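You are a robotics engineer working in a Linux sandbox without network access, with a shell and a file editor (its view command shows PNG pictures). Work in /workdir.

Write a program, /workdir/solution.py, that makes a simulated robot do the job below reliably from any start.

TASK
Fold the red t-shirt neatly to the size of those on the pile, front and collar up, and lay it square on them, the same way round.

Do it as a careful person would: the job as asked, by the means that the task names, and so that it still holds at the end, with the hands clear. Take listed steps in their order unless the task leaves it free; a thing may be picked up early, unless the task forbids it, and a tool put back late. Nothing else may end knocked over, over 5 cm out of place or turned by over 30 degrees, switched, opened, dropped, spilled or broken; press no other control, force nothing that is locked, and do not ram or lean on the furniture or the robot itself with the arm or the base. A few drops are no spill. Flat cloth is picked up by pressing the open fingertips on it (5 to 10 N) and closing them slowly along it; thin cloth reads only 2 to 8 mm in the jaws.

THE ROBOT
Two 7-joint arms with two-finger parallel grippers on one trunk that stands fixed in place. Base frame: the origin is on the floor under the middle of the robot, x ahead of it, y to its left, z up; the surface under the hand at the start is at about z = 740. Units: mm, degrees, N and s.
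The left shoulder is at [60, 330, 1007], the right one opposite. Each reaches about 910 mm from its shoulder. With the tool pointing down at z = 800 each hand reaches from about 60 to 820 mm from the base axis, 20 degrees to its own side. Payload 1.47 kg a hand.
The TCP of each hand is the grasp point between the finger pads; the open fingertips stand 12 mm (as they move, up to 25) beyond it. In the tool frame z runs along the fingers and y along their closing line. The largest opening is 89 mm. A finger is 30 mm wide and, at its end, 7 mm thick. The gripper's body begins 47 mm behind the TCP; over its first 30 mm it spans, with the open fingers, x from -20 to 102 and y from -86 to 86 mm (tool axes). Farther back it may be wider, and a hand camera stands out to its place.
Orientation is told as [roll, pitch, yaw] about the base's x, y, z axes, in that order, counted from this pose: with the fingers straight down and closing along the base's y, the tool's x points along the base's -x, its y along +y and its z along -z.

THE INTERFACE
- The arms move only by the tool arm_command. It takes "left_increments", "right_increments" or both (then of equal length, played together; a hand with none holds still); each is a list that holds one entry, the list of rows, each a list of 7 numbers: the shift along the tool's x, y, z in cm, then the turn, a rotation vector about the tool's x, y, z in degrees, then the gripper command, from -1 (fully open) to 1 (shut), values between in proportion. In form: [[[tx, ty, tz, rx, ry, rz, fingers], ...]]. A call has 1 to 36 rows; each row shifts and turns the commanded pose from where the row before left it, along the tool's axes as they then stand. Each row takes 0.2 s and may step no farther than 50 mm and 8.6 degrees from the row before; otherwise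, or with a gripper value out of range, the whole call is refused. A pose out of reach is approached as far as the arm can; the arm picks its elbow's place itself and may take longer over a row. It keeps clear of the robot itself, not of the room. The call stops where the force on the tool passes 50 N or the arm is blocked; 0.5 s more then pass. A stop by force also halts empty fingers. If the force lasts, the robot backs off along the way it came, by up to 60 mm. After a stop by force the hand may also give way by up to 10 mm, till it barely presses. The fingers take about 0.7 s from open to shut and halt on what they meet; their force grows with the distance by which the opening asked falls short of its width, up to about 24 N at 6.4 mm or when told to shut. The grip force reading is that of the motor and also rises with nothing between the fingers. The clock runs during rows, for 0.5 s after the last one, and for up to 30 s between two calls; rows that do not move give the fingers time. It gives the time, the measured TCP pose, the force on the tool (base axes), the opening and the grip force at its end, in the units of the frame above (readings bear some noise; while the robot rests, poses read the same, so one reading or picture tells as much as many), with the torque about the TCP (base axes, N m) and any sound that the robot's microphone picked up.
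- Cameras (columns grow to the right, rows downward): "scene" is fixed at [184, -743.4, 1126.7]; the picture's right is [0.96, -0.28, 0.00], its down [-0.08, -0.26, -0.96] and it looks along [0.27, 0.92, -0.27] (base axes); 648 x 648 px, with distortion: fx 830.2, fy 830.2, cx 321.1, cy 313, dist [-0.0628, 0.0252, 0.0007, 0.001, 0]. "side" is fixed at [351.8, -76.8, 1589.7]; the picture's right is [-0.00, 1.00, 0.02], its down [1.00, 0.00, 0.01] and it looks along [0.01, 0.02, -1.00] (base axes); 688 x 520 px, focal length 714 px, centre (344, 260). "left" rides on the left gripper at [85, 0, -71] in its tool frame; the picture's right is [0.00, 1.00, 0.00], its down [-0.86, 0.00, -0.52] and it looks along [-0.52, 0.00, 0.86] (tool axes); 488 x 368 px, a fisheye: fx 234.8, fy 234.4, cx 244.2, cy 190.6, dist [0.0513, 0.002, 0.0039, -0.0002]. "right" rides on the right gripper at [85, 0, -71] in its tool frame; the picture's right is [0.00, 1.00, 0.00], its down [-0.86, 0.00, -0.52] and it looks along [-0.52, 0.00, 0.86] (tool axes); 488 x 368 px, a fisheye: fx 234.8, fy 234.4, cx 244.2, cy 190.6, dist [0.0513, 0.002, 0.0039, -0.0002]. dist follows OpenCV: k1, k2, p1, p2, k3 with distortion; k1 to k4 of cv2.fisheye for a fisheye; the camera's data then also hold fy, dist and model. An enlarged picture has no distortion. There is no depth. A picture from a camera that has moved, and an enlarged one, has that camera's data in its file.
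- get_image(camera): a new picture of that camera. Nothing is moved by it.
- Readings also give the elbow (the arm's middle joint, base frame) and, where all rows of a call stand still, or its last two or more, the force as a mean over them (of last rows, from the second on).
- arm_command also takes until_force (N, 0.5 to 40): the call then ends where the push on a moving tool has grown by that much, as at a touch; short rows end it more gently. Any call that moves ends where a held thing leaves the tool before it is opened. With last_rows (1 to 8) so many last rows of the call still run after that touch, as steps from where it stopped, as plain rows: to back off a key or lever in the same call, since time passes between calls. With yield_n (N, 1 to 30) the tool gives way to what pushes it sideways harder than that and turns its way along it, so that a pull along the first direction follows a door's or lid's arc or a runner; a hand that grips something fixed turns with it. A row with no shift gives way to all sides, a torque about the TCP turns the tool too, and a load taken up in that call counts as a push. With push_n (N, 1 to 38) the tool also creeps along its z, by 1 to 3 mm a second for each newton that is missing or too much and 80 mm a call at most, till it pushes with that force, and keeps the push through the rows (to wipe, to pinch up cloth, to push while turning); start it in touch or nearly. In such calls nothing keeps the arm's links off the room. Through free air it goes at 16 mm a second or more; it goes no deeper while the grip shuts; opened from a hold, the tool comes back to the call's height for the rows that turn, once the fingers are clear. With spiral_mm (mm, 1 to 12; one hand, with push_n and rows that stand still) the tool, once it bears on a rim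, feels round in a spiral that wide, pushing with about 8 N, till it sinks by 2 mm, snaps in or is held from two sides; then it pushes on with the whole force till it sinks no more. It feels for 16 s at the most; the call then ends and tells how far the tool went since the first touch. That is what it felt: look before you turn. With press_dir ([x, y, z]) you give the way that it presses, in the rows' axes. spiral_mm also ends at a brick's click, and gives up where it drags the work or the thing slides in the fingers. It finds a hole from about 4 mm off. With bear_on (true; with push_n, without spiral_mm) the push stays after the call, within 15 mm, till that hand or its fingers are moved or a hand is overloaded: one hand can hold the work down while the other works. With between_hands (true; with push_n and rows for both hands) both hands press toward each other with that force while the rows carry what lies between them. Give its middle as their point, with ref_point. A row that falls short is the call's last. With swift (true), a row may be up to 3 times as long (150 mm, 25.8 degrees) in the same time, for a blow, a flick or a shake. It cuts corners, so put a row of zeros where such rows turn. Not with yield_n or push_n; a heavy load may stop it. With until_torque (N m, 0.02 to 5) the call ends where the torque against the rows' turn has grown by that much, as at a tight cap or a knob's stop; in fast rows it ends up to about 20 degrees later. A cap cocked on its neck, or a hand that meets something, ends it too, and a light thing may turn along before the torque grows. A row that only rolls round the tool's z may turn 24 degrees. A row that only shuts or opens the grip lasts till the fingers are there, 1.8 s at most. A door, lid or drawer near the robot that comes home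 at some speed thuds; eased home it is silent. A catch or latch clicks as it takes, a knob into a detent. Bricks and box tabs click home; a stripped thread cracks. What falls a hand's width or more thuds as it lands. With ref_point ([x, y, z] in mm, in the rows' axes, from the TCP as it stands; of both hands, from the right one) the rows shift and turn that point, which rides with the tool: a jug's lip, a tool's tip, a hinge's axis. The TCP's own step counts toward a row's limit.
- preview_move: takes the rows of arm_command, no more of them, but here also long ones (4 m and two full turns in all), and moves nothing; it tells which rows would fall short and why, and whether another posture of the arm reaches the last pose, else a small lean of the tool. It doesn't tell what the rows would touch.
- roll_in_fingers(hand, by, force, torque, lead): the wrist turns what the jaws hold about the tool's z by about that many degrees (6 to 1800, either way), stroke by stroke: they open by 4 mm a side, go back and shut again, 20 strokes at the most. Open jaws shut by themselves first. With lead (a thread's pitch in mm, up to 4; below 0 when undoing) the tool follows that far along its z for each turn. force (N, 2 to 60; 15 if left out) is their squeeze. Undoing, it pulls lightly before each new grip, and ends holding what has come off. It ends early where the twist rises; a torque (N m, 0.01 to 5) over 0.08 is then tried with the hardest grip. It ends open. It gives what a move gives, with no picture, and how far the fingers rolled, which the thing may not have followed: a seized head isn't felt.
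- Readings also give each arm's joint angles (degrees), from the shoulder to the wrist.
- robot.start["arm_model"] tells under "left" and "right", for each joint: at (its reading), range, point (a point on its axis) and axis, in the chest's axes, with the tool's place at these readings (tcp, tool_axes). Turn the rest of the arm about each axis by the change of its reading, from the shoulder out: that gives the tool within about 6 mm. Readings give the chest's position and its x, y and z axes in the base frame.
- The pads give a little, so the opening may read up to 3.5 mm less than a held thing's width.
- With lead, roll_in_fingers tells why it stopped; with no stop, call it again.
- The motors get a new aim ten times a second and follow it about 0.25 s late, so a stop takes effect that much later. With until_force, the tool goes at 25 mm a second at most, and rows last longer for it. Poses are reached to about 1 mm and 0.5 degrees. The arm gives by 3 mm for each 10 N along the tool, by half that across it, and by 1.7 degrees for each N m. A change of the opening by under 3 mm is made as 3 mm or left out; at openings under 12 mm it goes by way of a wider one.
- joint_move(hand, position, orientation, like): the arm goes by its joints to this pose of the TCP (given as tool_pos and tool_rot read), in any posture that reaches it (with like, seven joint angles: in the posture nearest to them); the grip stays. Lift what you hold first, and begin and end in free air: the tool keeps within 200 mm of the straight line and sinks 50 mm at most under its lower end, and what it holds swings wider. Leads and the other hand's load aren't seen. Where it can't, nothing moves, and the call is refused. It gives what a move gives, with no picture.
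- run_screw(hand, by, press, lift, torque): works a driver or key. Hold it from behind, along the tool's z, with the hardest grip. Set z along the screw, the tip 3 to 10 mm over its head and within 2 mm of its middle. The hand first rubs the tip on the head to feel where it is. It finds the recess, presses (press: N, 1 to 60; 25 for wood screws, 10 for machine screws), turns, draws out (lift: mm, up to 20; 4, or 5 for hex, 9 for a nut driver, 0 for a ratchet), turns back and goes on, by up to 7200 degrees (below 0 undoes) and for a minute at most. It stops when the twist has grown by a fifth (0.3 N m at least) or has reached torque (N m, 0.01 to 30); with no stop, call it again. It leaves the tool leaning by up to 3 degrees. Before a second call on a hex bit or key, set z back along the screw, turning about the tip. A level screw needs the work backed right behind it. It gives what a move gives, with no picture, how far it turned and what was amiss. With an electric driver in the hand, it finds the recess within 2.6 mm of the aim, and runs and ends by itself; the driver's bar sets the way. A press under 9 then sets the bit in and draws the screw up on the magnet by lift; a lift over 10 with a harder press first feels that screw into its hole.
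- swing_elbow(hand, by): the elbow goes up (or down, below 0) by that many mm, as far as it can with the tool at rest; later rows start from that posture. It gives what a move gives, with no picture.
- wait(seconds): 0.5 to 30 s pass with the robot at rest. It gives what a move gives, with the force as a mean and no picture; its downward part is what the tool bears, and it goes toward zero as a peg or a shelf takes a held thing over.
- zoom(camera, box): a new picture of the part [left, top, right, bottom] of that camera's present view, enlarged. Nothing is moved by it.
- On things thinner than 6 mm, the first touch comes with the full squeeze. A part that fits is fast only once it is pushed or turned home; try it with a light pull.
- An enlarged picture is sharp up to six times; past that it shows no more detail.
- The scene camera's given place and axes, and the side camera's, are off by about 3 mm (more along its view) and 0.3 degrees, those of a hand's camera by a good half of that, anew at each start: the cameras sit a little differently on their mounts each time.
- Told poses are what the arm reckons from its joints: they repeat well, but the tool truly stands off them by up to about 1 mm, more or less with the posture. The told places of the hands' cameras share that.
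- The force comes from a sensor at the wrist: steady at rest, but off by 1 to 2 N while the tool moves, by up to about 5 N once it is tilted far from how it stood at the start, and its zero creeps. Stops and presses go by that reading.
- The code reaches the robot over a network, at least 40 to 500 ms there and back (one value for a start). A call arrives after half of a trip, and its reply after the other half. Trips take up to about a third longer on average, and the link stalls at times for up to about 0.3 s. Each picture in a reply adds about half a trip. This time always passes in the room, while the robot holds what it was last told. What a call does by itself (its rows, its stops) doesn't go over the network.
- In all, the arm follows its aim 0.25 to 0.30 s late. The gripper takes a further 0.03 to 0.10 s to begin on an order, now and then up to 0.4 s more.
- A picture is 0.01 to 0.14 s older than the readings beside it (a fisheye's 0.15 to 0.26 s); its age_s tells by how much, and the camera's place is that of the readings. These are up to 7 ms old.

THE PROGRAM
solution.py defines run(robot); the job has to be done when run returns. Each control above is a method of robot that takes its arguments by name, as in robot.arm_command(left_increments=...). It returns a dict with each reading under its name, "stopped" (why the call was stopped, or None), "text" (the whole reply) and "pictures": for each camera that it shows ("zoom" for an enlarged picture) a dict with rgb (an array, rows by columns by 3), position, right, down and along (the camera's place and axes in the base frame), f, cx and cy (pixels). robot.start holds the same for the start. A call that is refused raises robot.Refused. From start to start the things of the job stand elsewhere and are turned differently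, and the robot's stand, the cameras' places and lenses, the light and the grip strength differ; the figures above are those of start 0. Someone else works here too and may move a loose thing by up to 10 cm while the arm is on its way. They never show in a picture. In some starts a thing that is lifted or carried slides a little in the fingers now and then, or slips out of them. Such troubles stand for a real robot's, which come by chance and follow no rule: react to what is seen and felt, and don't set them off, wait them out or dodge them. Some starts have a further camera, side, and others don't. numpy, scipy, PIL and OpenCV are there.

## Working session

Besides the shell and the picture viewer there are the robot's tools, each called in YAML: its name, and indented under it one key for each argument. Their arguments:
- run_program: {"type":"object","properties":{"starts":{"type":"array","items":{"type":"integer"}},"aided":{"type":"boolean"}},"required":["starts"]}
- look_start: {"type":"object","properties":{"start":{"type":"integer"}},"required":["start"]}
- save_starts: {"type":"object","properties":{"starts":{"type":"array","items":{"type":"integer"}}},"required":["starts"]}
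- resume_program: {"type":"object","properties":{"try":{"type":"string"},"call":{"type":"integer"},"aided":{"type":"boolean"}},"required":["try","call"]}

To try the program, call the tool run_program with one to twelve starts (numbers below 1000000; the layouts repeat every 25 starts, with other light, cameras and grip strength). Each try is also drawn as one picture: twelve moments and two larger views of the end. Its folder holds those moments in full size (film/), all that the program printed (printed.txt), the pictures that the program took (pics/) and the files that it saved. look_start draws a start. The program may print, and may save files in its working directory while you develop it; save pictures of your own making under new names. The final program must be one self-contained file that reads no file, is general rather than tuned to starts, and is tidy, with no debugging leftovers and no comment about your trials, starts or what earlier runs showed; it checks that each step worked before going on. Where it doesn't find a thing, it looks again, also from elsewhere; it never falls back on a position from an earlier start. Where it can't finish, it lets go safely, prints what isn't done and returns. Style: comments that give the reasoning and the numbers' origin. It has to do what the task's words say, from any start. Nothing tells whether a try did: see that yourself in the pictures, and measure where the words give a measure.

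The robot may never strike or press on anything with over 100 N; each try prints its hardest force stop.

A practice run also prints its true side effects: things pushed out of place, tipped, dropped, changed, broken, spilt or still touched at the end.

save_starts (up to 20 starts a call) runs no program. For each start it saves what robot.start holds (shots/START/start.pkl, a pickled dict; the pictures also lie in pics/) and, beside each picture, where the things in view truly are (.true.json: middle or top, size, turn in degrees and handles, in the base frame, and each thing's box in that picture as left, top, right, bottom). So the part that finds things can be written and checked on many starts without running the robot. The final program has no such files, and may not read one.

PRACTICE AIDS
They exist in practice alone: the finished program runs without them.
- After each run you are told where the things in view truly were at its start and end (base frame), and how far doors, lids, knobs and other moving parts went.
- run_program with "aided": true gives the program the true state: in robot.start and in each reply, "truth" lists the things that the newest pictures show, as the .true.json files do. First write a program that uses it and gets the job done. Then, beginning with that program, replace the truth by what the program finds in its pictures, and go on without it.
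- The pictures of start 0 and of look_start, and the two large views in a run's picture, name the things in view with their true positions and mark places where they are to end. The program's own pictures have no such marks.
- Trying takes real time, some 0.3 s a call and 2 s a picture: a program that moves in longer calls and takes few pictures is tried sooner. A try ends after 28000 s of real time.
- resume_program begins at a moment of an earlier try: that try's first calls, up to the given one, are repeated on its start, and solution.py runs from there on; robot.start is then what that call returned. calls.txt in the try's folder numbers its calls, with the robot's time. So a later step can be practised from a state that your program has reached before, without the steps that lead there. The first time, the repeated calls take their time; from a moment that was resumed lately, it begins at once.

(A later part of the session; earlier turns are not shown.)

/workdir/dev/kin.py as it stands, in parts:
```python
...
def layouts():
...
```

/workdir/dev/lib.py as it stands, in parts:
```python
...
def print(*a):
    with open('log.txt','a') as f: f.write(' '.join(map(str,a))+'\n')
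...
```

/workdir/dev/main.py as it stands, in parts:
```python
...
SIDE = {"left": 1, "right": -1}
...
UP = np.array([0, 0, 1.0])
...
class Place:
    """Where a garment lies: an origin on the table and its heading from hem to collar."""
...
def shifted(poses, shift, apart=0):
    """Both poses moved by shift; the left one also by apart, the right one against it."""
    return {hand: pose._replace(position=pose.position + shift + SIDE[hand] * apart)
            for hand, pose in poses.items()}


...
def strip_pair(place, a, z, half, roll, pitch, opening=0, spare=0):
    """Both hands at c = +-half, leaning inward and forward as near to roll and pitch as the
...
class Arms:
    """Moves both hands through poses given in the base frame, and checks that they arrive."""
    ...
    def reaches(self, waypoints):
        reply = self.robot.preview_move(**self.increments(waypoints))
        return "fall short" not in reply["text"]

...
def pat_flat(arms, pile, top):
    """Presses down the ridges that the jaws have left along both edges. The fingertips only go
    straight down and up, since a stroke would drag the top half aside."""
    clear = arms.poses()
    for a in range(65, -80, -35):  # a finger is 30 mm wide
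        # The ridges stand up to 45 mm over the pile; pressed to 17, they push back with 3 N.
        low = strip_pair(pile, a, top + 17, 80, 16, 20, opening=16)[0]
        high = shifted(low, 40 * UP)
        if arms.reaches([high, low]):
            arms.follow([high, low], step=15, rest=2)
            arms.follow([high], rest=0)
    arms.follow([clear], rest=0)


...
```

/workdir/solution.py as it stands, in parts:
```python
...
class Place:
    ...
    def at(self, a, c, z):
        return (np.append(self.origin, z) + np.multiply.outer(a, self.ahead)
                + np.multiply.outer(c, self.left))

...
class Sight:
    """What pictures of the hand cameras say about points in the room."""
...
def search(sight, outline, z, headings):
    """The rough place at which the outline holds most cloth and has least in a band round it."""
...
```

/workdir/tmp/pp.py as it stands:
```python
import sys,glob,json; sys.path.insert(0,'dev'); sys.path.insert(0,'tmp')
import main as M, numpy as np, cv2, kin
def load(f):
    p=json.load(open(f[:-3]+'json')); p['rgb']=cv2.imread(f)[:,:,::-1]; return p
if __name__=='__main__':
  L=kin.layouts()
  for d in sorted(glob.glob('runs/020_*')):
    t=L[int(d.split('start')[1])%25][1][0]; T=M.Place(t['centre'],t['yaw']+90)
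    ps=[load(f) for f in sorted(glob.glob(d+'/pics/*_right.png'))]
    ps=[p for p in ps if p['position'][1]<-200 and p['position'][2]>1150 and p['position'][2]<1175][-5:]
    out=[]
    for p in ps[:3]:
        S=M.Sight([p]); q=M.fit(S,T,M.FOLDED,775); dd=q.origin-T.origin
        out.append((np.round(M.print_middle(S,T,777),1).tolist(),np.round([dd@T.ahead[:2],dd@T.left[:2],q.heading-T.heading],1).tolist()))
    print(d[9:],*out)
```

```bash
cd /workdir; cat > tmp/k10.py <<'E'
import sys; sys.path.insert(0,'tmp'); sys.path.insert(0,'dev')
from pp import kin
import main as m, numpy as np
L=kin.layouts()
def lean(pile,pose,hand):
    f=pose.axes[:,2]; r=np.degrees(np.arcsin(-m.SIDE[hand]*f@pile.left)); p=np.degrees(np.arctan2(f@pile.ahead,-f[2])); return (round(r),round(p))
def stretch(hand,pose):
    f=pose.axes[:,2]; own=pose.position+24*f-271*f-[60,330*m.SIDE[hand],1007]; al=own@f
    return np.hypot(al,np.linalg.norm(own-al*f)-76)
for k in (0,1,8,10,11,13,15,17,19,20,22,24):
    t=L[k][1][0]; pile=m.Place(t['centre'],t['yaw']+90)
    f=lambda ps:"%2d|%2d/%2d(%3d,%3d)"%(lean(pile,ps['left'],'left')[0],*lean(pile,ps['right'],'right'),stretch('left',ps['left']),stretch('left',m.shifted(ps,40*m.UP)['left']))
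    for spare in (0,45):
        print("%2d"%k,"%2d"%spare,*[f(m.strip_pair(pile,a,799,80,16,20,16,spare)[0]) for a in range(65,-80,-35)],'| lay end',f(m.strip_pair(pile,40,804,81,20,36,16,spare)[0]),'clear',f(m.strip_pair(pile,10,934,122,30,20,16,spare)[0]))
E
python tmp/k10.py
```

```text
 0  0 44|16/46(652,645) 40|16/32(640,635) 30|16/26(640,638) 24|16/24(637,637) 18|16/22(639,641) | lay end 34|20/44(640,635) clear 30|30/20(633,640)
 0 45 44|16/46(652,645) 46|16/44(631,624) 34|16/30(628,625) 28|16/24(627,626) 26|16/16(627,627) | lay end 44|20/48(635,627) clear 32|30/20(628,635)
 1  0 16|16/20(542,544) 16|16/20(528,530) 22|16/18(497,498) 28|18/14(471,471) 34|24/14(443,441) | lay end 26|20/34(483,482) clear 30|30/20(450,461)
 1 45 18|16/20(535,537) 22|16/14(517,518) 28|16/10(489,490) 36|18/ 8(456,455) 44|24/ 8(427,423) | lay end 34|22/28(472,469) clear 30|30/20(450,461)
 8  0 16|16/20(586,588) 16|16/18(579,582) 22|16/12(554,556) 22|16/ 4(553,556) 30|16/-2(522,523) | lay end 34|20/30(515,513) clear 30|30/20(495,505)
 8 45 16|16/16(590,593) 24|16/10(558,559) 24|16/ 2(556,559) 26|16/-6(548,550) 46|16/-10(486,482) | lay end 44|20/24(500,496) clear 38|30/16(472,481)
10  0 32|16/54(648,641) 30|16/34(640,637) 24|16/24(639,639) 16|16/20(638,639) 16|16/20(612,613) | lay end 24|20/42(639,636) clear 30|30/20(639,647)
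10 45 32|16/54(648,641) 30|16/42(628,624) 26|16/28(627,626) 18|16/22(628,629) 16|16/20(612,613) | lay end 30|20/50(628,622) clear 34|30/22(627,635)
11  0 32|16/20(638,637) 30|16/20(637,636) 28|16/18(639,639) 28|16/10(638,639) 28|16/ 2(637,638) | lay end 28|20/30(639,639) clear 30|30/20(601,610)
11 45 36|16/20(628,626) 34|16/16(628,627) 34|16/ 6(626,626) 34|16/-2(624,624) 32|16/-10(629,629) | lay end 34|20/18(627,626) clear 30|30/10(609,618)
13  0 40|16/28(641,637) 34|16/26(639,637) 30|16/22(640,639) 26|16/24(639,639) 24|16/22(639,639) | lay end 30|20/40(640,637) clear 30|30/20(616,624)
13 45 52|16/32(630,623) 40|16/24(630,626) 34|16/24(629,627) 30|16/24(628,627) 30|16/16(625,624) | lay end 36|20/40(629,625) clear 30|30/20(616,624)
15  0 16|16/20(626,628) 16|16/20(626,628) 14|16/16(636,639) 16|16/ 8(627,631) 16|16/ 0(628,631) | lay end 16|20/26(625,627) clear 30|30/16(543,553)
15 45 16|16/20(626,628) 16|16/12(626,629) 16|16/ 4(626,629) 16|16/-4(626,629) 16|16/-10(626,629) | lay end 20|20/14(609,611) clear 36|30/ 6(522,531)
17  0 16|16/20(500,503) 16|16/20(502,505) 22|16/14(478,481) 24|16/ 6(471,474) 24|16/-2(472,474) | lay end 28|20/28(455,456) clear 30|30/20(423,435)
17 45 16|16/18(500,503) 24|16/12(468,470) 26|16/ 4(461,463) 26|16/-4(461,463) 38|16/-10(426,423) | lay end 36|20/20(428,427) clear 36|30/16(398,410)
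19  0 16|16/20(486,488) 16|18/20(472,474) 16|22/16(465,469) 18|28/14(450,453) 26|32/14(412,413) | lay end 20|26/32(447,447) clear 30|30/20(396,408)
19 45 16|16/20(486,488) 16|22/16(478,481) 20|22/10(459,462) 26|28/ 8(429,431) 34|36/10(392,391) | lay end 26|30/28(434,433) clear 30|30/20(396,408)
20  0 16|16/20(530,531) 16|20/14(521,524) 16|24/ 8(513,517) 16|36/ 6(493,498) 16|48/ 8(463,467) | lay end 20|40/32(473,472) clear 30|30/20(448,460)
20 45 16|18/16(541,544) 16|24/10(533,537) 16|28/ 4(526,530) 16|40/ 2(506,511) 16|56/10(457,461) | lay end 20|44/28(481,481) clear 30|30/20(448,460)
22  0 18|16/20(635,637) 16|16/20(626,627) 20|16/16(604,605) 22|16/ 8(595,597) 32|16/ 4(555,556) | lay end 26|20/30(585,584) clear 30|30/20(548,557)
22 45 22|16/20(623,624) 22|16/14(616,618) 24|16/ 6(608,610) 30|16/ 0(583,584) 32|16/-8(573,574) | lay end 36|20/24(572,569) clear 32|30/18(545,554)
24  0 24|16/20(638,638) 18|16/20(638,639) 16|16/20(628,630) 16|16/20(614,615) 16|16/20(601,602) | lay end 20|20/36(612,611) clear 30|30/20(567,576)
24 45 26|16/24(626,626) 20|16/22(628,629) 16|16/20(628,630) 16|16/20(614,615) 16|16/18(603,605) | lay end 20|20/36(612,611) clear 30|30/20(567,576)
```

```bash
cd /workdir; cat > dev/v30.py <<'E'

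def run(robot):
    robot.start.setdefault("arm_model",{})
    arms=Arms(robot); pile=Place((465,-513),-7); top=782
    print(robot.start['left_joint angles'],robot.start['left_tool_pos'])
    f=arms.play
    def play(rows,**k):
        try: f(rows,**k)
        finally: print(arms.reading['left_joint angles'],arms.reading['left_tool_pos'],[l[:150] for l in arms.reading['text'].split('\n') if 'row ' in l])
    arms.play=play
    try: pat_flat(arms,pile,top)
    except Trouble as t: print(t)
E
cat dev/main.py dev/v30.py > solution.py
```

```text
(no output)
```

resume_program:
  try: "030_start200000"
  call: 80

```text
start 200000: the program ran to its end; ended at 173 s after 14 calls; force stops 0; side effects: none; picture: runs/033_start200000/film.png
truly, at the start (base frame, mm): red t-shirt middle [487.0, -90.0, 742.0], its own corners (two of the hem, then the upper outer ends) [[227.0, 92.0, 742.0], [227.0, -272.0, 743.0], [614.0, -364.0, 743.0], [614.0, 184.0, 743.0]], the middle of its top edge [711.0, -90.0, 742.0], 100% lying open; folded red t-shirt middle [465.0, -513.0, 771.0], turned -97.0 degrees; folded red t-shirt middle [474.0, -517.0, 750.0], turned -100.0 degrees
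truly, at the end (base frame, mm): red t-shirt middle [451.0, -511.0, 795.0], its own corners (two of the hem, then the upper outer ends) [[553.0, -466.0, 790.0], [535.0, -570.0, 790.0], [439.0, -569.0, 793.0], [446.0, -445.0, 790.0]], the middle of its top edge [579.0, -522.0, 783.0], 30% lying open; folded red t-shirt middle [465.0, -513.0, 771.0], turned -97.0 degrees; folded red t-shirt middle [474.0, -517.0, 750.0], turned -100.0 degrees
[-100.9, -65.6, 127.8, 47.7, 63.7, 50.1, 23.7] [485.2, -378.2, 942.9]
[-106.3, -84.6, 136.0, 34.7, 76.1, 25.2, 8.7] [497.1, -422.7, 818.9] []
[-104.3, -80.0, 135.4, 39.5, 76.4, 26.9, 7.5] [495.8, -422.3, 849.4] []
[-101.7, -83.2, 126.6, 36.0, 66.5, 37.3, 28.3] [463.2, -422.5, 821.9] []
[-100.7, -79.6, 125.6, 37.9, 66.1, 40.4, 28.5] [460.7, -422.4, 854.0] []
[-96.1, -81.4, 122.0, 40.0, 62.5, 43.6, 36.0] [428.2, -419.9, 822.4] []
[-95.4, -78.0, 121.4, 41.3, 62.4, 46.5, 35.5] [426.7, -419.3, 855.6] []
[-94.0, -81.7, 118.3, 37.1, 58.3, 52.5, 44.7] [392.6, -416.9, 820.7] []
[-94.1, -78.4, 117.6, 36.9, 58.0, 55.6, 44.0] [392.7, -417.2, 858.6] []
[-100.8, -65.7, 127.2, 47.7, 64.2, 50.3, 23.6] [485.1, -378.6, 944.1] []
```

```bash
cd /workdir; python - <<'E'
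s=open('dev/main.py').read()
old='''        low = strip_pair(pile, a, top + 17, 80, 16, 20, opening=16)[0]
        high = shifted(low, 40 * UP)
        if arms.reaches([high, low]):
'''
new='''        low, off = strip_pair(pile, a, top + 17, 80, 16, 20, opening=16)
        high = shifted(low, 40 * UP)
        # A spot that takes an arm's full stretch is left out, as the elbow can lock there.
        if off < np.inf and arms.reaches([high, low]):
'''
assert old in s; open('dev/main.py','w').write(s.replace(old,new))
E
cp dev/main.py solution.py; awk 'length>100' solution.py
```

```text
(no output)
```

run_program:
  starts: [320000,330025,340010,350001,360002,370004,380005,390007,400008,410012,420014,430016]

```text
start 320000: the program ran to its end; ended at 192 s after 97 calls; force stops 0; side effects: none; picture: runs/034_start320000/film.png
truly, at the start (base frame, mm): red t-shirt middle [487.0, -90.0, 742.0], its own corners (two of the hem, then the upper outer ends) [[227.0, 92.0, 742.0], [227.0, -272.0, 743.0], [614.0, -364.0, 743.0], [614.0, 185.0, 743.0]], the middle of its top edge [711.0, -90.0, 742.0], 100% lying open; folded red t-shirt middle [465.0, -513.0, 771.0], turned -97.0 degrees; folded red t-shirt middle [474.0, -516.0, 750.0], turned -100.0 degrees
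truly, at the end (base frame, mm): red t-shirt middle [444.0, -513.0, 795.0], its own corners (two of the hem, then the upper outer ends) [[545.0, -471.0, 791.0], [517.0, -563.0, 790.0], [416.0, -570.0, 790.0], [443.0, -452.0, 791.0]], the middle of its top edge [579.0, -525.0, 783.0], 29% lying open; folded red t-shirt middle [465.0, -513.0, 771.0], turned -97.0 degrees; folded red t-shirt middle [474.0, -516.0, 750.0], turned -100.0 degrees
The shirt lies folded on the pile.

start 330025: the program ran to its end; ended at 208 s after 97 calls; force stops 0; side effects: none; picture: runs/034_start330025/film.png
truly, at the start (base frame, mm): red t-shirt middle [487.0, -90.0, 742.0], its own corners (two of the hem, then the upper outer ends) [[227.0, 92.0, 742.0], [227.0, -272.0, 743.0], [614.0, -364.0, 743.0], [614.0, 185.0, 743.0]], the middle of its top edge [711.0, -90.0, 742.0], 100% lying open; folded red t-shirt middle [465.0, -513.0, 771.0], turned -97.0 degrees; folded red t-shirt middle [474.0, -516.0, 750.0], turned -100.0 degrees
truly, at the end (base frame, mm): red t-shirt middle [449.0, -511.0, 795.0], its own corners (two of the hem, then the upper outer ends) [[552.0, -445.0, 787.0], [524.0, -564.0, 791.0], [444.0, -564.0, 790.0], [460.0, -437.0, 791.0]], the middle of its top edge [579.0, -523.0, 783.0], 30% lying open; folded red t-shirt middle [465.0, -513.0, 771.0], turned -97.0 degrees; folded red t-shirt middle [474.0, -516.0, 750.0], turned -100.0 degrees
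The shirt lies folded on the pile.

start 340010: the program ran to its end; ended at 171 s after 97 calls; force stops 0; side effects: none; picture: runs/034_start340010/film.png
truly, at the start (base frame, mm): red t-shirt middle [498.0, 42.0, 742.0], its own corners (two of the hem, then the upper outer ends) [[244.0, 233.0, 742.0], [233.0, -132.0, 743.0], [616.0, -236.0, 743.0], [634.0, 312.0, 743.0]], the middle of its top edge [722.0, 35.0, 742.0], 100% lying open; folded red t-shirt middle [546.0, -434.0, 771.0], turned -105.0 degrees; folded red t-shirt middle [556.0, -436.0, 750.0], turned -107.0 degrees
truly, at the end (base frame, mm): red t-shirt middle [530.0, -426.0, 795.0], its own corners (two of the hem, then the upper outer ends) [[645.0, -382.0, 788.0], [614.0, -491.0, 791.0], [489.0, -483.0, 791.0], [528.0, -365.0, 790.0]], the middle of its top edge [652.0, -458.0, 783.0], 29% lying open; folded red t-shirt middle [546.0, -434.0, 771.0], turned -105.0 degrees; folded red t-shirt middle [556.0, -436.0, 750.0], turned -107.0 degrees
The shirt lies folded on the pile.

start 350001: the program ran to its end; ended at 201 s after 99 calls; force stops 0; side effects: none; picture: runs/034_start350001/film.png
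truly, at the start (base frame, mm): red t-shirt middle [492.0, 83.0, 742.0], its own corners (two of the hem, then the upper outer ends) [[214.0, 236.0, 742.0], [254.0, -127.0, 743.0], [648.0, -176.0, 743.0], [588.0, 370.0, 743.0]], the middle of its top edge [715.0, 108.0, 742.0], 100% lying open; folded red t-shirt middle [344.0, -378.0, 771.0], turned -90.0 degrees; folded red t-shirt middle [353.0, -375.0, 750.0], turned -93.0 degrees
truly, at the end (base frame, mm): red t-shirt middle [331.0, -380.0, 794.0], its own corners (two of the hem, then the upper outer ends) [[441.0, -318.0, 786.0], [440.0, -424.0, 787.0], [303.0, -413.0, 792.0], [317.0, -322.0, 791.0]], the middle of its top edge [461.0, -375.0, 783.0], 29% lying open; folded red t-shirt middle [344.0, -378.0, 771.0], turned -90.0 degrees; folded red t-shirt middle [353.0, -375.0, 750.0], turned -93.0 degrees
The shirt lies folded on the pile.

start 360002: the program ran to its end; ended at 195 s after 108 calls; force stops 0; side effects: none; picture: runs/034_start360002/film.png
truly, at the start (base frame, mm): red t-shirt middle [464.0, 27.0, 742.0], its own corners (two of the hem, then the upper outer ends) [[210.0, 218.0, 742.0], [199.0, -147.0, 743.0], [582.0, -252.0, 743.0], [600.0, 297.0, 743.0]], the middle of its top edge [688.0, 20.0, 742.0], 100% lying open; folded red t-shirt middle [404.0, -424.0, 771.0], turned -88.0 degrees; folded red t-shirt middle [413.0, -420.0, 750.0], turned -91.0 degrees
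truly, at the end (base frame, mm): red t-shirt middle [394.0, -423.0, 793.0], its own corners (two of the hem, then the upper outer ends) [[500.0, -359.0, 790.0], [503.0, -473.0, 789.0], [382.0, -470.0, 790.0], [375.0, -351.0, 790.0]], the middle of its top edge [519.0, -420.0, 783.0], 30% lying open; folded red t-shirt middle [404.0, -424.0, 771.0], turned -88.0 degrees; folded red t-shirt middle [413.0, -420.0, 750.0], turned -91.0 degrees
The shirt lies folded on the pile.

start 370004: the program ran to its end; ended at 258 s after 125 calls; force stops 0; side effects: none; picture: runs/034_start370004/film.png
truly, at the start (base frame, mm): red t-shirt middle [490.0, 82.0, 742.0], its own corners (two of the hem, then the upper outer ends) [[229.0, 263.0, 742.0], [232.0, -102.0, 743.0], [619.0, -191.0, 743.0], [615.0, 357.0, 743.0]], the middle of its top edge [714.0, 84.0, 742.0], 100% lying open; folded red t-shirt middle [440.0, -375.0, 771.0], turned -78.0 degrees; folded red t-shirt middle [451.0, -362.0, 750.0], turned -80.0 degrees
truly, at the end (base frame, mm): red t-shirt middle [428.0, -378.0, 795.0], its own corners (two of the hem, then the upper outer ends) [[521.0, -302.0, 788.0], [537.0, -402.0, 793.0], [422.0, -441.0, 790.0], [413.0, -324.0, 790.0]], the middle of its top edge [553.0, -345.0, 783.0], 29% lying open; folded red t-shirt middle [440.0, -375.0, 771.0], turned -78.0 degrees; folded red t-shirt middle [451.0, -362.0, 750.0], turned -80.0 degrees
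The shirt lies folded on the pile.

start 380005: the program ran to its end; ended at 171 s after 98 calls; force stops 0; side effects: none; picture: runs/034_start380005/film.png
truly, at the start (base frame, mm): red t-shirt middle [532.0, 107.0, 742.0], its own corners (two of the hem, then the upper outer ends) [[257.0, 265.0, 742.0], [290.0, -98.0, 743.0], [683.0, -155.0, 743.0], [633.0, 392.0, 743.0]], the middle of its top edge [755.0, 127.0, 742.0], 100% lying open; folded red t-shirt middle [415.0, -363.0, 771.0], turned -94.0 degrees; folded red t-shirt middle [424.0, -364.0, 750.0], turned -97.0 degrees
truly, at the end (base frame, mm): red t-shirt middle [402.0, -367.0, 795.0], its own corners (two of the hem, then the upper outer ends) [[513.0, -313.0, 790.0], [495.0, -438.0, 788.0], [393.0, -425.0, 790.0], [376.0, -318.0, 796.0]], the middle of its top edge [532.0, -373.0, 783.0], 30% lying open; folded red t-shirt middle [415.0, -363.0, 771.0], turned -94.0 degrees; folded red t-shirt middle [424.0, -364.0, 750.0], turned -97.0 degrees
The shirt lies folded on the pile.

start 390007: the program ran to its end; ended at 218 s after 99 calls; force stops 0; side effects: none; picture: runs/034_start390007/film.png
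truly, at the start (base frame, mm): red t-shirt middle [484.0, 166.0, 742.0], its own corners (two of the hem, then the upper outer ends) [[205.0, 317.0, 742.0], [247.0, -45.0, 743.0], [642.0, -92.0, 742.0], [578.0, 453.0, 743.0]], the middle of its top edge [706.0, 192.0, 742.0], 100% lying open; folded red t-shirt middle [450.0, -340.0, 771.0], turned -81.0 degrees; folded red t-shirt middle [462.0, -328.0, 750.0], turned -84.0 degrees
truly, at the end (base frame, mm): red t-shirt middle [440.0, -345.0, 794.0], its own corners (two of the hem, then the upper outer ends) [[534.0, -277.0, 792.0], [547.0, -367.0, 788.0], [442.0, -415.0, 790.0], [421.0, -289.0, 790.0]], the middle of its top edge [566.0, -318.0, 783.0], 29% lying open; folded red t-shirt middle [450.0, -340.0, 771.0], turned -81.0 degrees; folded red t-shirt middle [462.0, -328.0, 750.0], turned -84.0 degrees
The shirt lies folded on the pile.

start 400008: the program ran to its end; ended at 197 s after 99 calls; force stops 0; side effects: none; picture: runs/034_start400008/film.png
truly, at the start (base frame, mm): red t-shirt middle [529.0, 61.0, 742.0], its own corners (two of the hem, then the upper outer ends) [[251.0, 214.0, 742.0], [291.0, -149.0, 743.0], [685.0, -198.0, 743.0], [625.0, 348.0, 742.0]], the middle of its top edge [752.0, 86.0, 742.0], 100% lying open; folded red t-shirt middle [372.0, -420.0, 771.0], turned -81.0 degrees; folded red t-shirt middle [383.0, -409.0, 750.0], turned -84.0 degrees
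truly, at the end (base frame, mm): red t-shirt middle [360.0, -422.0, 793.0], its own corners (two of the hem, then the upper outer ends) [[459.0, -312.0, 794.0], [470.0, -445.0, 791.0], [338.0, -475.0, 790.0], [331.0, -362.0, 792.0]], the middle of its top edge [478.0, -407.0, 783.0], 30% lying open; folded red t-shirt middle [372.0, -420.0, 771.0], turned -81.0 degrees; folded red t-shirt middle [384.0, -409.0, 750.0], turned -84.0 degrees
The shirt lies folded on the pile.

start 410012: the program ran to its end; ended at 189 s after 99 calls; force stops 0; side effects: none; picture: runs/034_start410012/film.png
truly, at the start (base frame, mm): red t-shirt middle [510.0, 91.0, 742.0], its own corners (two of the hem, then the upper outer ends) [[252.0, 276.0, 742.0], [249.0, -89.0, 743.0], [634.0, -185.0, 743.0], [640.0, 364.0, 743.0]], the middle of its top edge [734.0, 89.0, 742.0], 100% lying open; folded red t-shirt middle [426.0, -341.0, 771.0], turned -104.0 degrees; folded red t-shirt middle [436.0, -342.0, 750.0], turned -107.0 degrees
truly, at the end (base frame, mm): red t-shirt middle [419.0, -335.0, 794.0], its own corners (two of the hem, then the upper outer ends) [[540.0, -314.0, 786.0], [510.0, -405.0, 789.0], [378.0, -404.0, 790.0], [413.0, -302.0, 798.0]], the middle of its top edge [541.0, -361.0, 782.0], 29% lying open; folded red t-shirt middle [426.0, -341.0, 771.0], turned -104.0 degrees; folded red t-shirt middle [436.0, -342.0, 750.0], turned -107.0 degrees
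The shirt lies folded on the pile.

start 420014: the program ran to its end; ended at 182 s after 99 calls; force stops 0; side effects: none; picture: runs/034_start420014/film.png
truly, at the start (base frame, mm): red t-shirt middle [496.0, 172.0, 742.0], its own corners (two of the hem, then the upper outer ends) [[263.0, 387.0, 742.0], [214.0, 26.0, 743.0], [585.0, -117.0, 743.0], [658.0, 427.0, 743.0]], the middle of its top edge [718.0, 142.0, 742.0], 100% lying open; folded red t-shirt middle [544.0, -336.0, 771.0], turned -71.0 degrees; folded red t-shirt middle [553.0, -323.0, 750.0], turned -74.0 degrees
truly, at the end (base frame, mm): red t-shirt middle [534.0, -337.0, 794.0], its own corners (two of the hem, then the upper outer ends) [[617.0, -247.0, 788.0], [641.0, -340.0, 789.0], [519.0, -404.0, 790.0], [522.0, -284.0, 790.0]], the middle of its top edge [651.0, -294.0, 783.0], 29% lying open; folded red t-shirt middle [544.0, -336.0, 771.0], turned -71.0 degrees; folded red t-shirt middle [553.0, -323.0, 750.0], turned -74.0 degrees
The shirt lies folded on the pile.

start 430016: the program ran to its end; ended at 206 s after 104 calls; force stops 0; side effects: none; picture: runs/034_start430016/film.png
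truly, at the start (base frame, mm): red t-shirt middle [470.0, 139.0, 742.0], its own corners (two of the hem, then the upper outer ends) [[218.0, 331.0, 742.0], [204.0, -34.0, 743.0], [586.0, -140.0, 743.0], [607.0, 408.0, 743.0]], the middle of its top edge [694.0, 130.0, 742.0], 100% lying open; folded red t-shirt middle [423.0, -307.0, 771.0], turned -81.0 degrees; folded red t-shirt middle [435.0, -295.0, 750.0], turned -84.0 degrees
truly, at the end (base frame, mm): red t-shirt middle [418.0, -307.0, 794.0], its own corners (two of the hem, then the upper outer ends) [[521.0, -236.0, 790.0], [523.0, -321.0, 792.0], [405.0, -369.0, 790.0], [397.0, -245.0, 790.0]], the middle of its top edge [539.0, -288.0, 782.0], 29% lying open; folded red t-shirt middle [423.0, -307.0, 771.0], turned -81.0 degrees; folded red t-shirt middle [435.0, -295.0, 750.0], turned -84.0 degrees
The shirt lies folded on the pile.
```

```bash
cd /workdir; python tmp/fin.py 034
```

```text
(no output)
```

View /workdir/tmp/o.png

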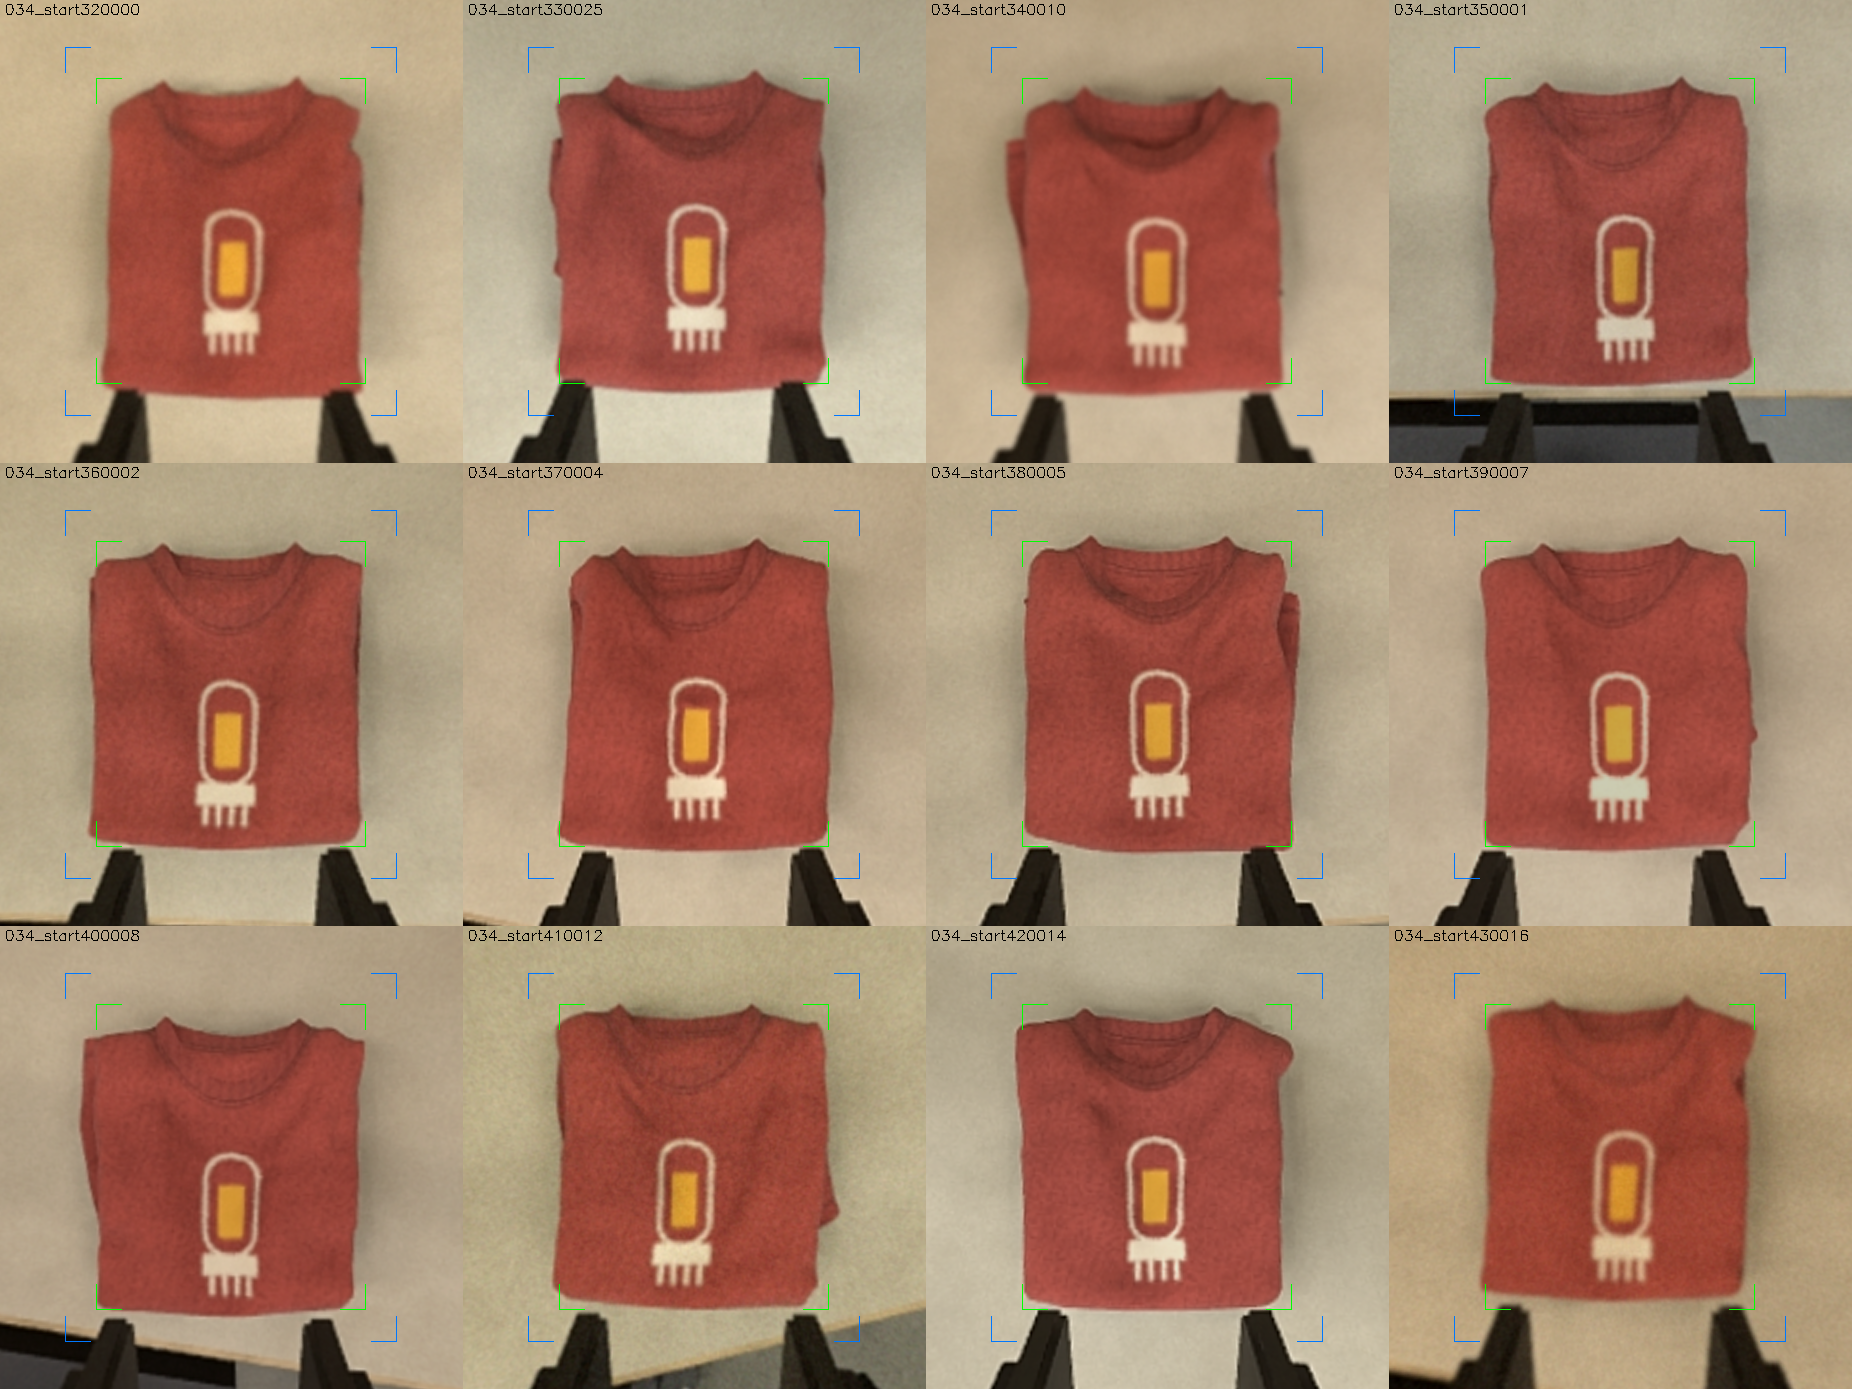

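```bash
cd /workdir; grep -n "HEM_PINCH\|HEM_C\|hem" dev/v*.py | cut -c1-220 | tail -12; for f in runs/0{19,20,21,22,23,24,25,26,27}_*; do echo ${f:5:3} $(grep -h "^HEM_PINCH" $f/solution.py) $(grep -h VARIANT $f/log.txt| grep -o "HEM_PINCH[^)]*)"); done | sort | uniq -c
cat > tmp/out.py <<'E'
import sys,glob,re,os; sys.path.insert(0,'tmp'); sys.path.insert(0,'dev')
import pickle, numpy as np, main as M
from pp import load,kin
L=kin.layouts()
# out.py RUN... : silhouette of the end view in the pile's true frame; per side the median edge and the farthest point
def measure(d):
    fs=sorted(glob.glob(d+'/snap_*_d.pkl'))
    p=pickle.load(open(fs[-1],'rb'))['pics']['right'] if fs else load(sorted(glob.glob(d+'/pics/*_right.png'))[-1])
    if p['position'][2]<1140: return None
    t=L[int(d.split('start')[1])%25][1][0]; T=M.Place(t['centre'],t['yaw']+90); S=M.Sight([p])
    a,c=np.meshgrid(np.arange(-100,106,2.),np.arange(70,160,.5),indexing='ij'); out=[]
    for s in (1,-1):
        e=70+.5*(S(T.at(a,s*c,798))>0).sum(1); out+=[np.median(e),e.max(),a[e.argmax(),0]]
    a,c=np.meshgrid(np.arange(100,170,.5),np.arange(-60,61,2.),indexing='ij')
    out+=[(100+.5*(S(T.at(a,c,800))>0).sum(0)).max(),(100+.5*(S(T.at(-a,c*.6,798))>0).sum(0)).max()]
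    return np.array(out)
if __name__=='__main__':
  R=[]
  for r in sys.argv[1:]:
    for d in sorted(glob.glob(f'runs/{r}_*'),key=lambda d:int(d.split('start')[1])):
        m=measure(d)
        if m is None: continue
        log=open(d+'/log.txt').read() if os.path.exists(d+'/log.txt') else ''
        v=' '.join(re.findall(r': ([^,}]+)',re.search('VARIANT (.*)',log)[1])) if log else ''
        R.append(m); print("%-16s L%2d  left %3.0f +%2.0f@%4.0f | right %3.0f +%2.0f@%4.0f | ends %3.0f %3.0f"%(d[5:],int(d.split('start')[1])%25,m[0],m[1]-m[0],m[2],m[3],m[4]-m[3],m[5],m[6],m[7]),v,*re.findall(r'LAND \S+ \S+ (\[.*?\])',log))
  R=np.array(R); print(len(R),R.mean(0).round(1),R.std(0).round(1))
E
python tmp/out.py 029 030 034
```

```text
dev/v22.py:4:    return dict(HEM_PINCH=(22,c),TUCKED_SIDE=[(0,c-5),(475,109)])
dev/v22.py:5:def hem_width(arms,pile,top):
dev/v22.py:6:    P.snap('hem',HANDS)
dev/v22.py:7:    sight=Sight(list(pickle.load(open(f'snap_{P.k:02d}_hem.pkl','rb'))['pics'].values()))
dev/v22.py:29:        arms.follow(way[:-2],rest=2); w=hem_width(arms,pile,top); last=way
      8 019
     12 020 HEM_PINCH = (22, 98)
     12 021 HEM_PINCH = (22, 98)
      6 022 HEM_PINCH = (22, 98) HEM_PINCH': (22, 88)
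      6 022 HEM_PINCH = (22, 98) HEM_PINCH': (22, 98)
     12 023 HEM_PINCH = (22, 98)
     12 024 HEM_PINCH = (22, 98)
     10 025 HEM_PINCH = (22, 98)
     12 026 HEM_PINCH = (22, 98)
     12 027 HEM_PINCH = (22, 98)
029_start100001  L 1  left 106 + 5@-100 | right 106 + 9@  62 | ends 125 126 280 [109, 108]
029_start100019  L19  left 109 + 6@ -26 | right 112 + 9@  78 | ends 127 124 0 [109, 111]
029_start100020  L20  left 114 + 5@  44 | right  98 + 3@  26 | ends 126 122 280 [114, 111]
029_start100026  L 1  left 110 + 8@  82 | right  96 + 2@ -68 | ends 122 124 0 [111, 107]
029_start100044  L19  left 110 + 5@-100 | right 102 + 2@ -36 | ends 118 134 280 [107, 111]
029_start100045  L20  left 110 + 5@  80 | right 102 + 3@ -40 | ends 123 124 280 [108, 109]
029_start100069  L19  left 100 + 4@  86 | right 112 + 2@  28 | ends 122 125 280 [110, 113]
029_start100094  L19  left 106 + 2@-100 | right 110 + 1@ -52 | ends 126 124 280 [109, 112]
029_start100119  L19  left 104 + 6@  84 | right 102 + 3@  -2 | ends 126 117 280 [107, 106]
029_start100144  L19  left 106 + 2@  38 | right 112 + 2@  30 | ends 120 124 0 [109, 112]
029_start100169  L19  left 108 + 2@  28 | right 114 + 4@  82 | ends 129 118 280 [117, 115]
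029_start100194  L19  left 116 + 4@  56 | right  98 + 3@  34 | ends 126 124 0 [106, 120] [113, 107]
030_start210009  L 9  left 107 + 4@-100 | right 100 + 6@  90 | ends 119 130 
030_start220013  L13  left 112 + 9@  60 | right  94 + 2@  12 | ends 127 126 
030_start230019  L19  left 109 + 6@  70 | right 103 + 4@  18 | ends 124 129 
030_start240010  L10  left 105 +13@  52 | right 106 + 5@-100 | ends 124 128 
030_start250011  L11  left 104 + 2@-100 | right 104 + 2@  36 | ends 126 124 
030_start260024  L24  left 108 + 5@ -96 | right 107 + 8@  60 | ends 122 126 
030_start270015  L15  left 106 + 4@  44 | right 108 +11@  74 | ends 120 127 
030_start280017  L17  left 110 + 8@-100 | right 100 + 4@  98 | ends 128 119 
030_start290022  L22  left 106 + 6@  92 | right 102 + 2@ -14 | ends 126 124 
030_start300003  L 3  left 109 + 5@-100 | right  97 + 2@ -40 | ends 124 124 
030_start310006  L 6  left 105 + 2@  20 | right 110 + 6@  92 | ends 139 110 
034_start320000  L 0  left 100 + 4@-100 | right 104 + 2@  14 | ends 123 135 
034_start330025  L 0  left 111 + 7@  34 | right 104 + 2@  -4 | ends 129 130 
034_start340010  L10  left 109 +14@  40 | right 100 + 1@ -74 | ends 116 132 
034_start350001  L 1  left 105 + 5@  88 | right 102 + 3@-100 | ends 123 125 
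034_start360002  L 2  left 113 + 2@  68 | right 103 + 3@  94 | ends 121 126 
034_start370004  L 4  left 101 + 7@-100 | right 109 + 4@ -10 | ends 125 126 
034_start380005  L 5  left 107 + 1@-100 | right 110 + 5@  50 | ends 128 128 
034_start390007  L 7  left 109 + 4@  90 | right 104 + 7@ -32 | ends 126 126 
034_start400008  L 8  left 117 + 6@  22 | right 102 + 6@  84 | ends 112 128 
034_start410012  L12  left 110 + 4@-100 | right 107 +10@ -44 | ends 122 122 
034_start420014  L14  left 110 + 6@  80 | right 100 +10@  84 | ends 120 124 
034_start430016  L16  left 107 + 6@-100 | right 102 + 6@  98 | ends 128 116 
35 [108.  113.2  -1.8 104.2 108.6  17.9 124.1 124.9] [ 3.8  4.9 78.7  4.9  6.3 59.   4.5  4.9]
```

```bash
cd /workdir; python tmp/out.py 027 028 | cut -c1-130; for f in runs/02[3-9]_*; do n=${f##*start}; l=$((n%25)); case $l in 0|10|11|13|24) echo $l ${f:5} $(grep -h "^LAND" $f/log.txt | cut -c6-100 | sed "s/'neck.*//; s/{'hem'://") $(grep -h VARIANT $f/log.txt | cut -c9-70);; esac; done | sort -n
```

```text
027_start99000   L 0  left 103 + 0@-100 | right 108 + 5@  36 | ends 120 136  [111, 111]
027_start99003   L 3  left 106 + 2@ 102 | right 106 + 3@  14 | ends 128 114  [105, 115]
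027_start99006   L 6  left 112 + 4@ -34 | right  94 + 4@ -42 | ends 122 121  [105, 105]
027_start99008   L 8  left 111 + 5@-100 | right  98 + 4@  94 | ends 122 121  [113, 106]
027_start99010   L10  left 109 + 4@  30 | right  97 + 2@  88 | ends 125 120  [108, 105]
027_start99011   L11  left  91 + 2@  52 | right 115 + 3@ -30 | ends 118 127  [111, 113]
027_start99013   L13  left 115 + 5@  64 | right 106 + 2@   4 | ends 127 129  [116, 107]
027_start99014   L14  left 111 + 2@-100 | right 100 + 9@  68 | ends 123 130  [106, 115]
027_start99019   L19  left 112 + 6@-100 | right  97 + 4@  82 | ends 118 124  [106, 127] [112, 119] [118, 107]
027_start99020   L20  left 114 + 5@-100 | right  96 + 1@  20 | ends 120 124  [104, 108]
027_start99022   L22  left 104 + 1@-100 | right 105 + 1@ -34 | ends 124 118  [108, 108]
027_start99025   L 0  left 111 + 6@ -44 | right 110 + 4@  74 | ends 124 133  [113, 109]
028_start99500   L 0  left 101 + 6@  60 | right 112 + 3@ -44 | ends 124 132  [112, 110]
028_start99501   L 1  left 110 + 6@  38 | right 106 + 2@  -4 | ends 122 130  [108, 108]
028_start99505   L 5  left 110 + 6@ -92 | right 105 + 4@ 104 | ends 132 118  [108, 112]
028_start99507   L 7  left 104 + 4@-100 | right 113 + 2@  34 | ends 130 125  [108, 113]
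028_start99511   L11  left 108 + 2@-100 | right 107 + 5@  26 | ends 122 134  [109, 106]
028_start99512   L12  left 108 + 8@-100 | right  96 + 3@  -4 | ends 116 122  [105, 107]
028_start99513   L13  left 110 + 4@  86 | right 110 + 8@  58 | ends 130 118  [110, 117]
028_start99516   L16  left 110 + 3@-100 | right 105 + 2@ -30 | ends 124 123  [108, 120] [116, 106]
028_start99519   L19  left 112 + 3@  92 | right 114 + 4@   6 | ends 125 114  [111, 132] [122, 109] [122, 120]
028_start99521   L21  left 112 + 8@-100 | right 100 + 4@  82 | ends 125 125  [113, 106]
028_start99522   L22  left 111 + 6@  92 | right 104 + 2@ -36 | ends 130 120  [108, 108]
23 [108.5 112.8 -28.4 104.5 108.   24.6 124.  124.3] [ 5.2  6.3 80.9  6.1  6.4 47.6  4.1  6. ]
0 023_start64000 8 [113, 109] [[78.2, 67.7], [82.4, -26.5]], {'CARRY_HALF': 32, 'CARRY_ROLL': 62, 'test': None}
0 024_start76000 9 50 [132, 147] [[80.5, 45.3], [76.6, -39.8]], 19 50 [144, 137] [[90.4, 63.6], [84.2, -10.7]], 14 50 [129, 138] [[87.2, 48.1], [74.8, -16.8]], {}
0 024_start77000 4 50 [129, 152] [[70.2, 63.9], [60.8, -47.1]], 14 50 [134, 149] [[80.7, 108.5], [71.1, -40.8]], 24 50 [152, 152] [[77.3, 152.5], [82.6, -28.3]], {}
0 025_start88000 4 50 [116, 108] [[67.4, 73.4], [67.2, -27.3]], {'slide': 0, 'first': 'pat'}
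0 026_start98000 4 50 [113, 113] [[64.0, 84.6], [56.9, -44.1]], {'order': 'BCA'}
0 027_start99000 -6 50 [111, 111] [[66.8, 25.8], [50.0, -48.9]], {}
0 027_start99025 -1 50 [113, 109] [[68.0, 45.7], [66.6, -46.4]], {}
0 028_start99500 -1 50 [112, 110] [[73.1, 54.9], [76.6, -43.4]], {}
10 023_start65010 -8 [109, 109] [[63.1, 55.1], [68.8, -30.0]], {'CARRY_HALF': 32, 'CARRY_ROLL': 62, 'test': None}
10 024_start78010 19 50 [132, 148] [[90.7, 66.5], [77.4, -29.5]], 29 50 [144, 136] [[99.0, 62.3], [95.1, -17.9]], 24 50 [141, 139] [[99.9, 62.6], [92.4, -27.9]], {}
10 025_start89010 19 50 [111, 106] [[81.5, 45.1], [83.3, -49.2]], {'slide': 0, 'first': 'pat'}
10 027_start99010 19 50 [108, 105] [[92.0, 53.0], [85.2, -47.6]], {}
11 023_start67011 8 [121, 108] [[100.6, 90.0], [90.8, -31.4]], -2 [108, 115] [[105.1, 47.5], [95.3, -46.0]], {'CARRY_HALF': 24, 'CARRY_ROLL': 56, 'test': None}
11 024_start80011 59 32 [135, 149] [[72.4, 35.9], [69.0, -50.0]], 79 32 [143, 147] [[78.0, 41.7], [76.0, -46.6]], 89 32 [139, 146] [[88.1, 56.6], [83.9, -60.0]], {}
11 026_start98011 59 32 [111, 113] [[83.7, 29.0], [81.8, -50.0]], {'order': 'ABC'}
11 027_start99011 69 42 [111, 113] [[74.7, 9.5], [79.9, -45.6]], {}
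11 028_start99511 49 32 [109, 106] [[88.7, 58.5], [74.4, -45.2]], {}
13 023_start66013 8 [113, 110] [[88.2, 64.9], [83.9, -22.9]], {'CARRY_HALF': 32, 'CARRY_ROLL': 62, 'test': None}
13 024_start79013 24 50 [125, 140] [[90.8, 32.9], [91.9, -43.6]], 44 50 [133, 133] [[97.8, 37.7], [94.7, -28.8]], 44 50 [137, 129] [[92.4, 53.0], [97.2, -31.3]], {}
13 026_start98013 34 50 [111, 107] [[100.7, 25.8], [93.9, -21.8]], {'order': 'ABC'}
13 027_start99013 24 50 [116, 107] [[82.4, 87.8], [69.4, -36.9]], {}
13 028_start99513 29 50 [110, 117] [[89.4, 53.0], [82.7, -59.7]], {}
24 023_start75024 -8 [115, 109] [[83.7, 38.0], [81.9, -47.1]], {'CARRY_HALF': 32, 'CARRY_ROLL': 50, 'test': None}
24 024_start81024 79 32 [144, 154] [[94.8, 27.1], [83.4, -37.2]], 89 32 [148, 144] [[108.4, 34.2], [101.5, -35.5]], 84 32 [149, 147] [[102.0, 29.7], [100.0, -43.4]], {}
24 026_start98024 84 32 [108, 107] [[87.1, 12.3], [85.3, -41.7]], {'order': 'BCA'}
```

```bash
cd /workdir; cat > tmp/seq.py <<'E'
import sys,glob
for d in sorted(glob.glob(f'runs/{sys.argv[1]}_*')):
    c=[l.split()[3] for l in open(d+'/calls.txt') if len(l.split())>3 and l.split()[0].isdigit()]
    s=''.join({'arm_command':'a','joint_move':'J','wait':'','get_image':'i','preview_move':'p'}.get(x,'?') for x in c)
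    print(d[14:],len(c),s)
E
python tmp/seq.py 034
```

```text
320000 97 JJiiJJiiaaaaaaaaaJJiiJJiiaaaaaaaaaJJiiJiJiJiJJiiaaaaaaapaiipaaaaaiiaapaapaapaapaaaJJi
330025 97 JJiiJJiiaaaaaaaaaJJiiJJiiaaaaaaaaaJJiiJiJiJiJJiiaaaaaaapaiipaaaaaiiaapaapaapaapaaaJJi
340010 97 JJiiJJiiaaaaaaaaaJJiiJJiiaaaaaaaaaJJiiJiJiJiJJiiaaaaaaapaiipaaaaaiiaapaapaapaapaaaJJi
350001 99 JJiiJJiiaaaaaaaaaJJiiJJiiaaaaaaaaaJJiiJiJiJiJJiiaaaaaaapaiipaaaaiiaapaapaapaapaapaaaJJi
360002 108 JJiiJJiiaaaaaaaaaJJiiJJiiaaaaaaaaaJJiiJiJiJiJJiiaaaaaaapaiipaaaaiiapaaaaiiaapaapaapaapaapaaaJJi
370004 125 JJiiJJiiaaaaaaaaaJJiiJJiiaaaaaaaaaJJiiJiJiJiJJiiaaaaaaaJJiiJiJiJiJJiiaaaaaaapaiipaaaaiiaapaapaapaapaapaaaJJi
380005 98 JJiiJJiiaaaaaaaaJJiiJJiiaaaaaaaaaJJiiJiJiJiJJiiaaaaaaapaiipaaaaiiaapaapaapaapaapaaaJJi
390007 99 JJiiJJiiaaaaaaaaaJJiiJJiiaaaaaaaaaJJiiJiJiJiJJiiaaaaaaapaiipaaaaiiaapaapaapaapaapaaaJJi
400008 99 JJiiJJiiaaaaaaaaaJJiiJJiiaaaaaaaaaJJiiJiJiJiJJiiaaaaaaapaiipaaaaiiaapaapaapaapaapaaaJJi
410012 99 JJiiJJiiaaaaaaaaaJJiiJJiiaaaaaaaaaJJiiJiJiJiJJiiaaaaaaapaiipaaaaiiaapaapaapaapaapaaaJJi
420014 99 JJiiJJiiaaaaaaaaaJJiiJJiiaaaaaaaaaJJiiJiJiJiJJiiaaaaaaapaiipaaaaiiaapaapaapaapaapaaaJJi
430016 104 JJiiJJiiaaaaaaaaaJJiiJJiiJJiiaaaaaaaaaJJiiJiJiJiJJiiaaaaaaapaiipaaaaiiaapaapaapaapaapaaaJJi
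```

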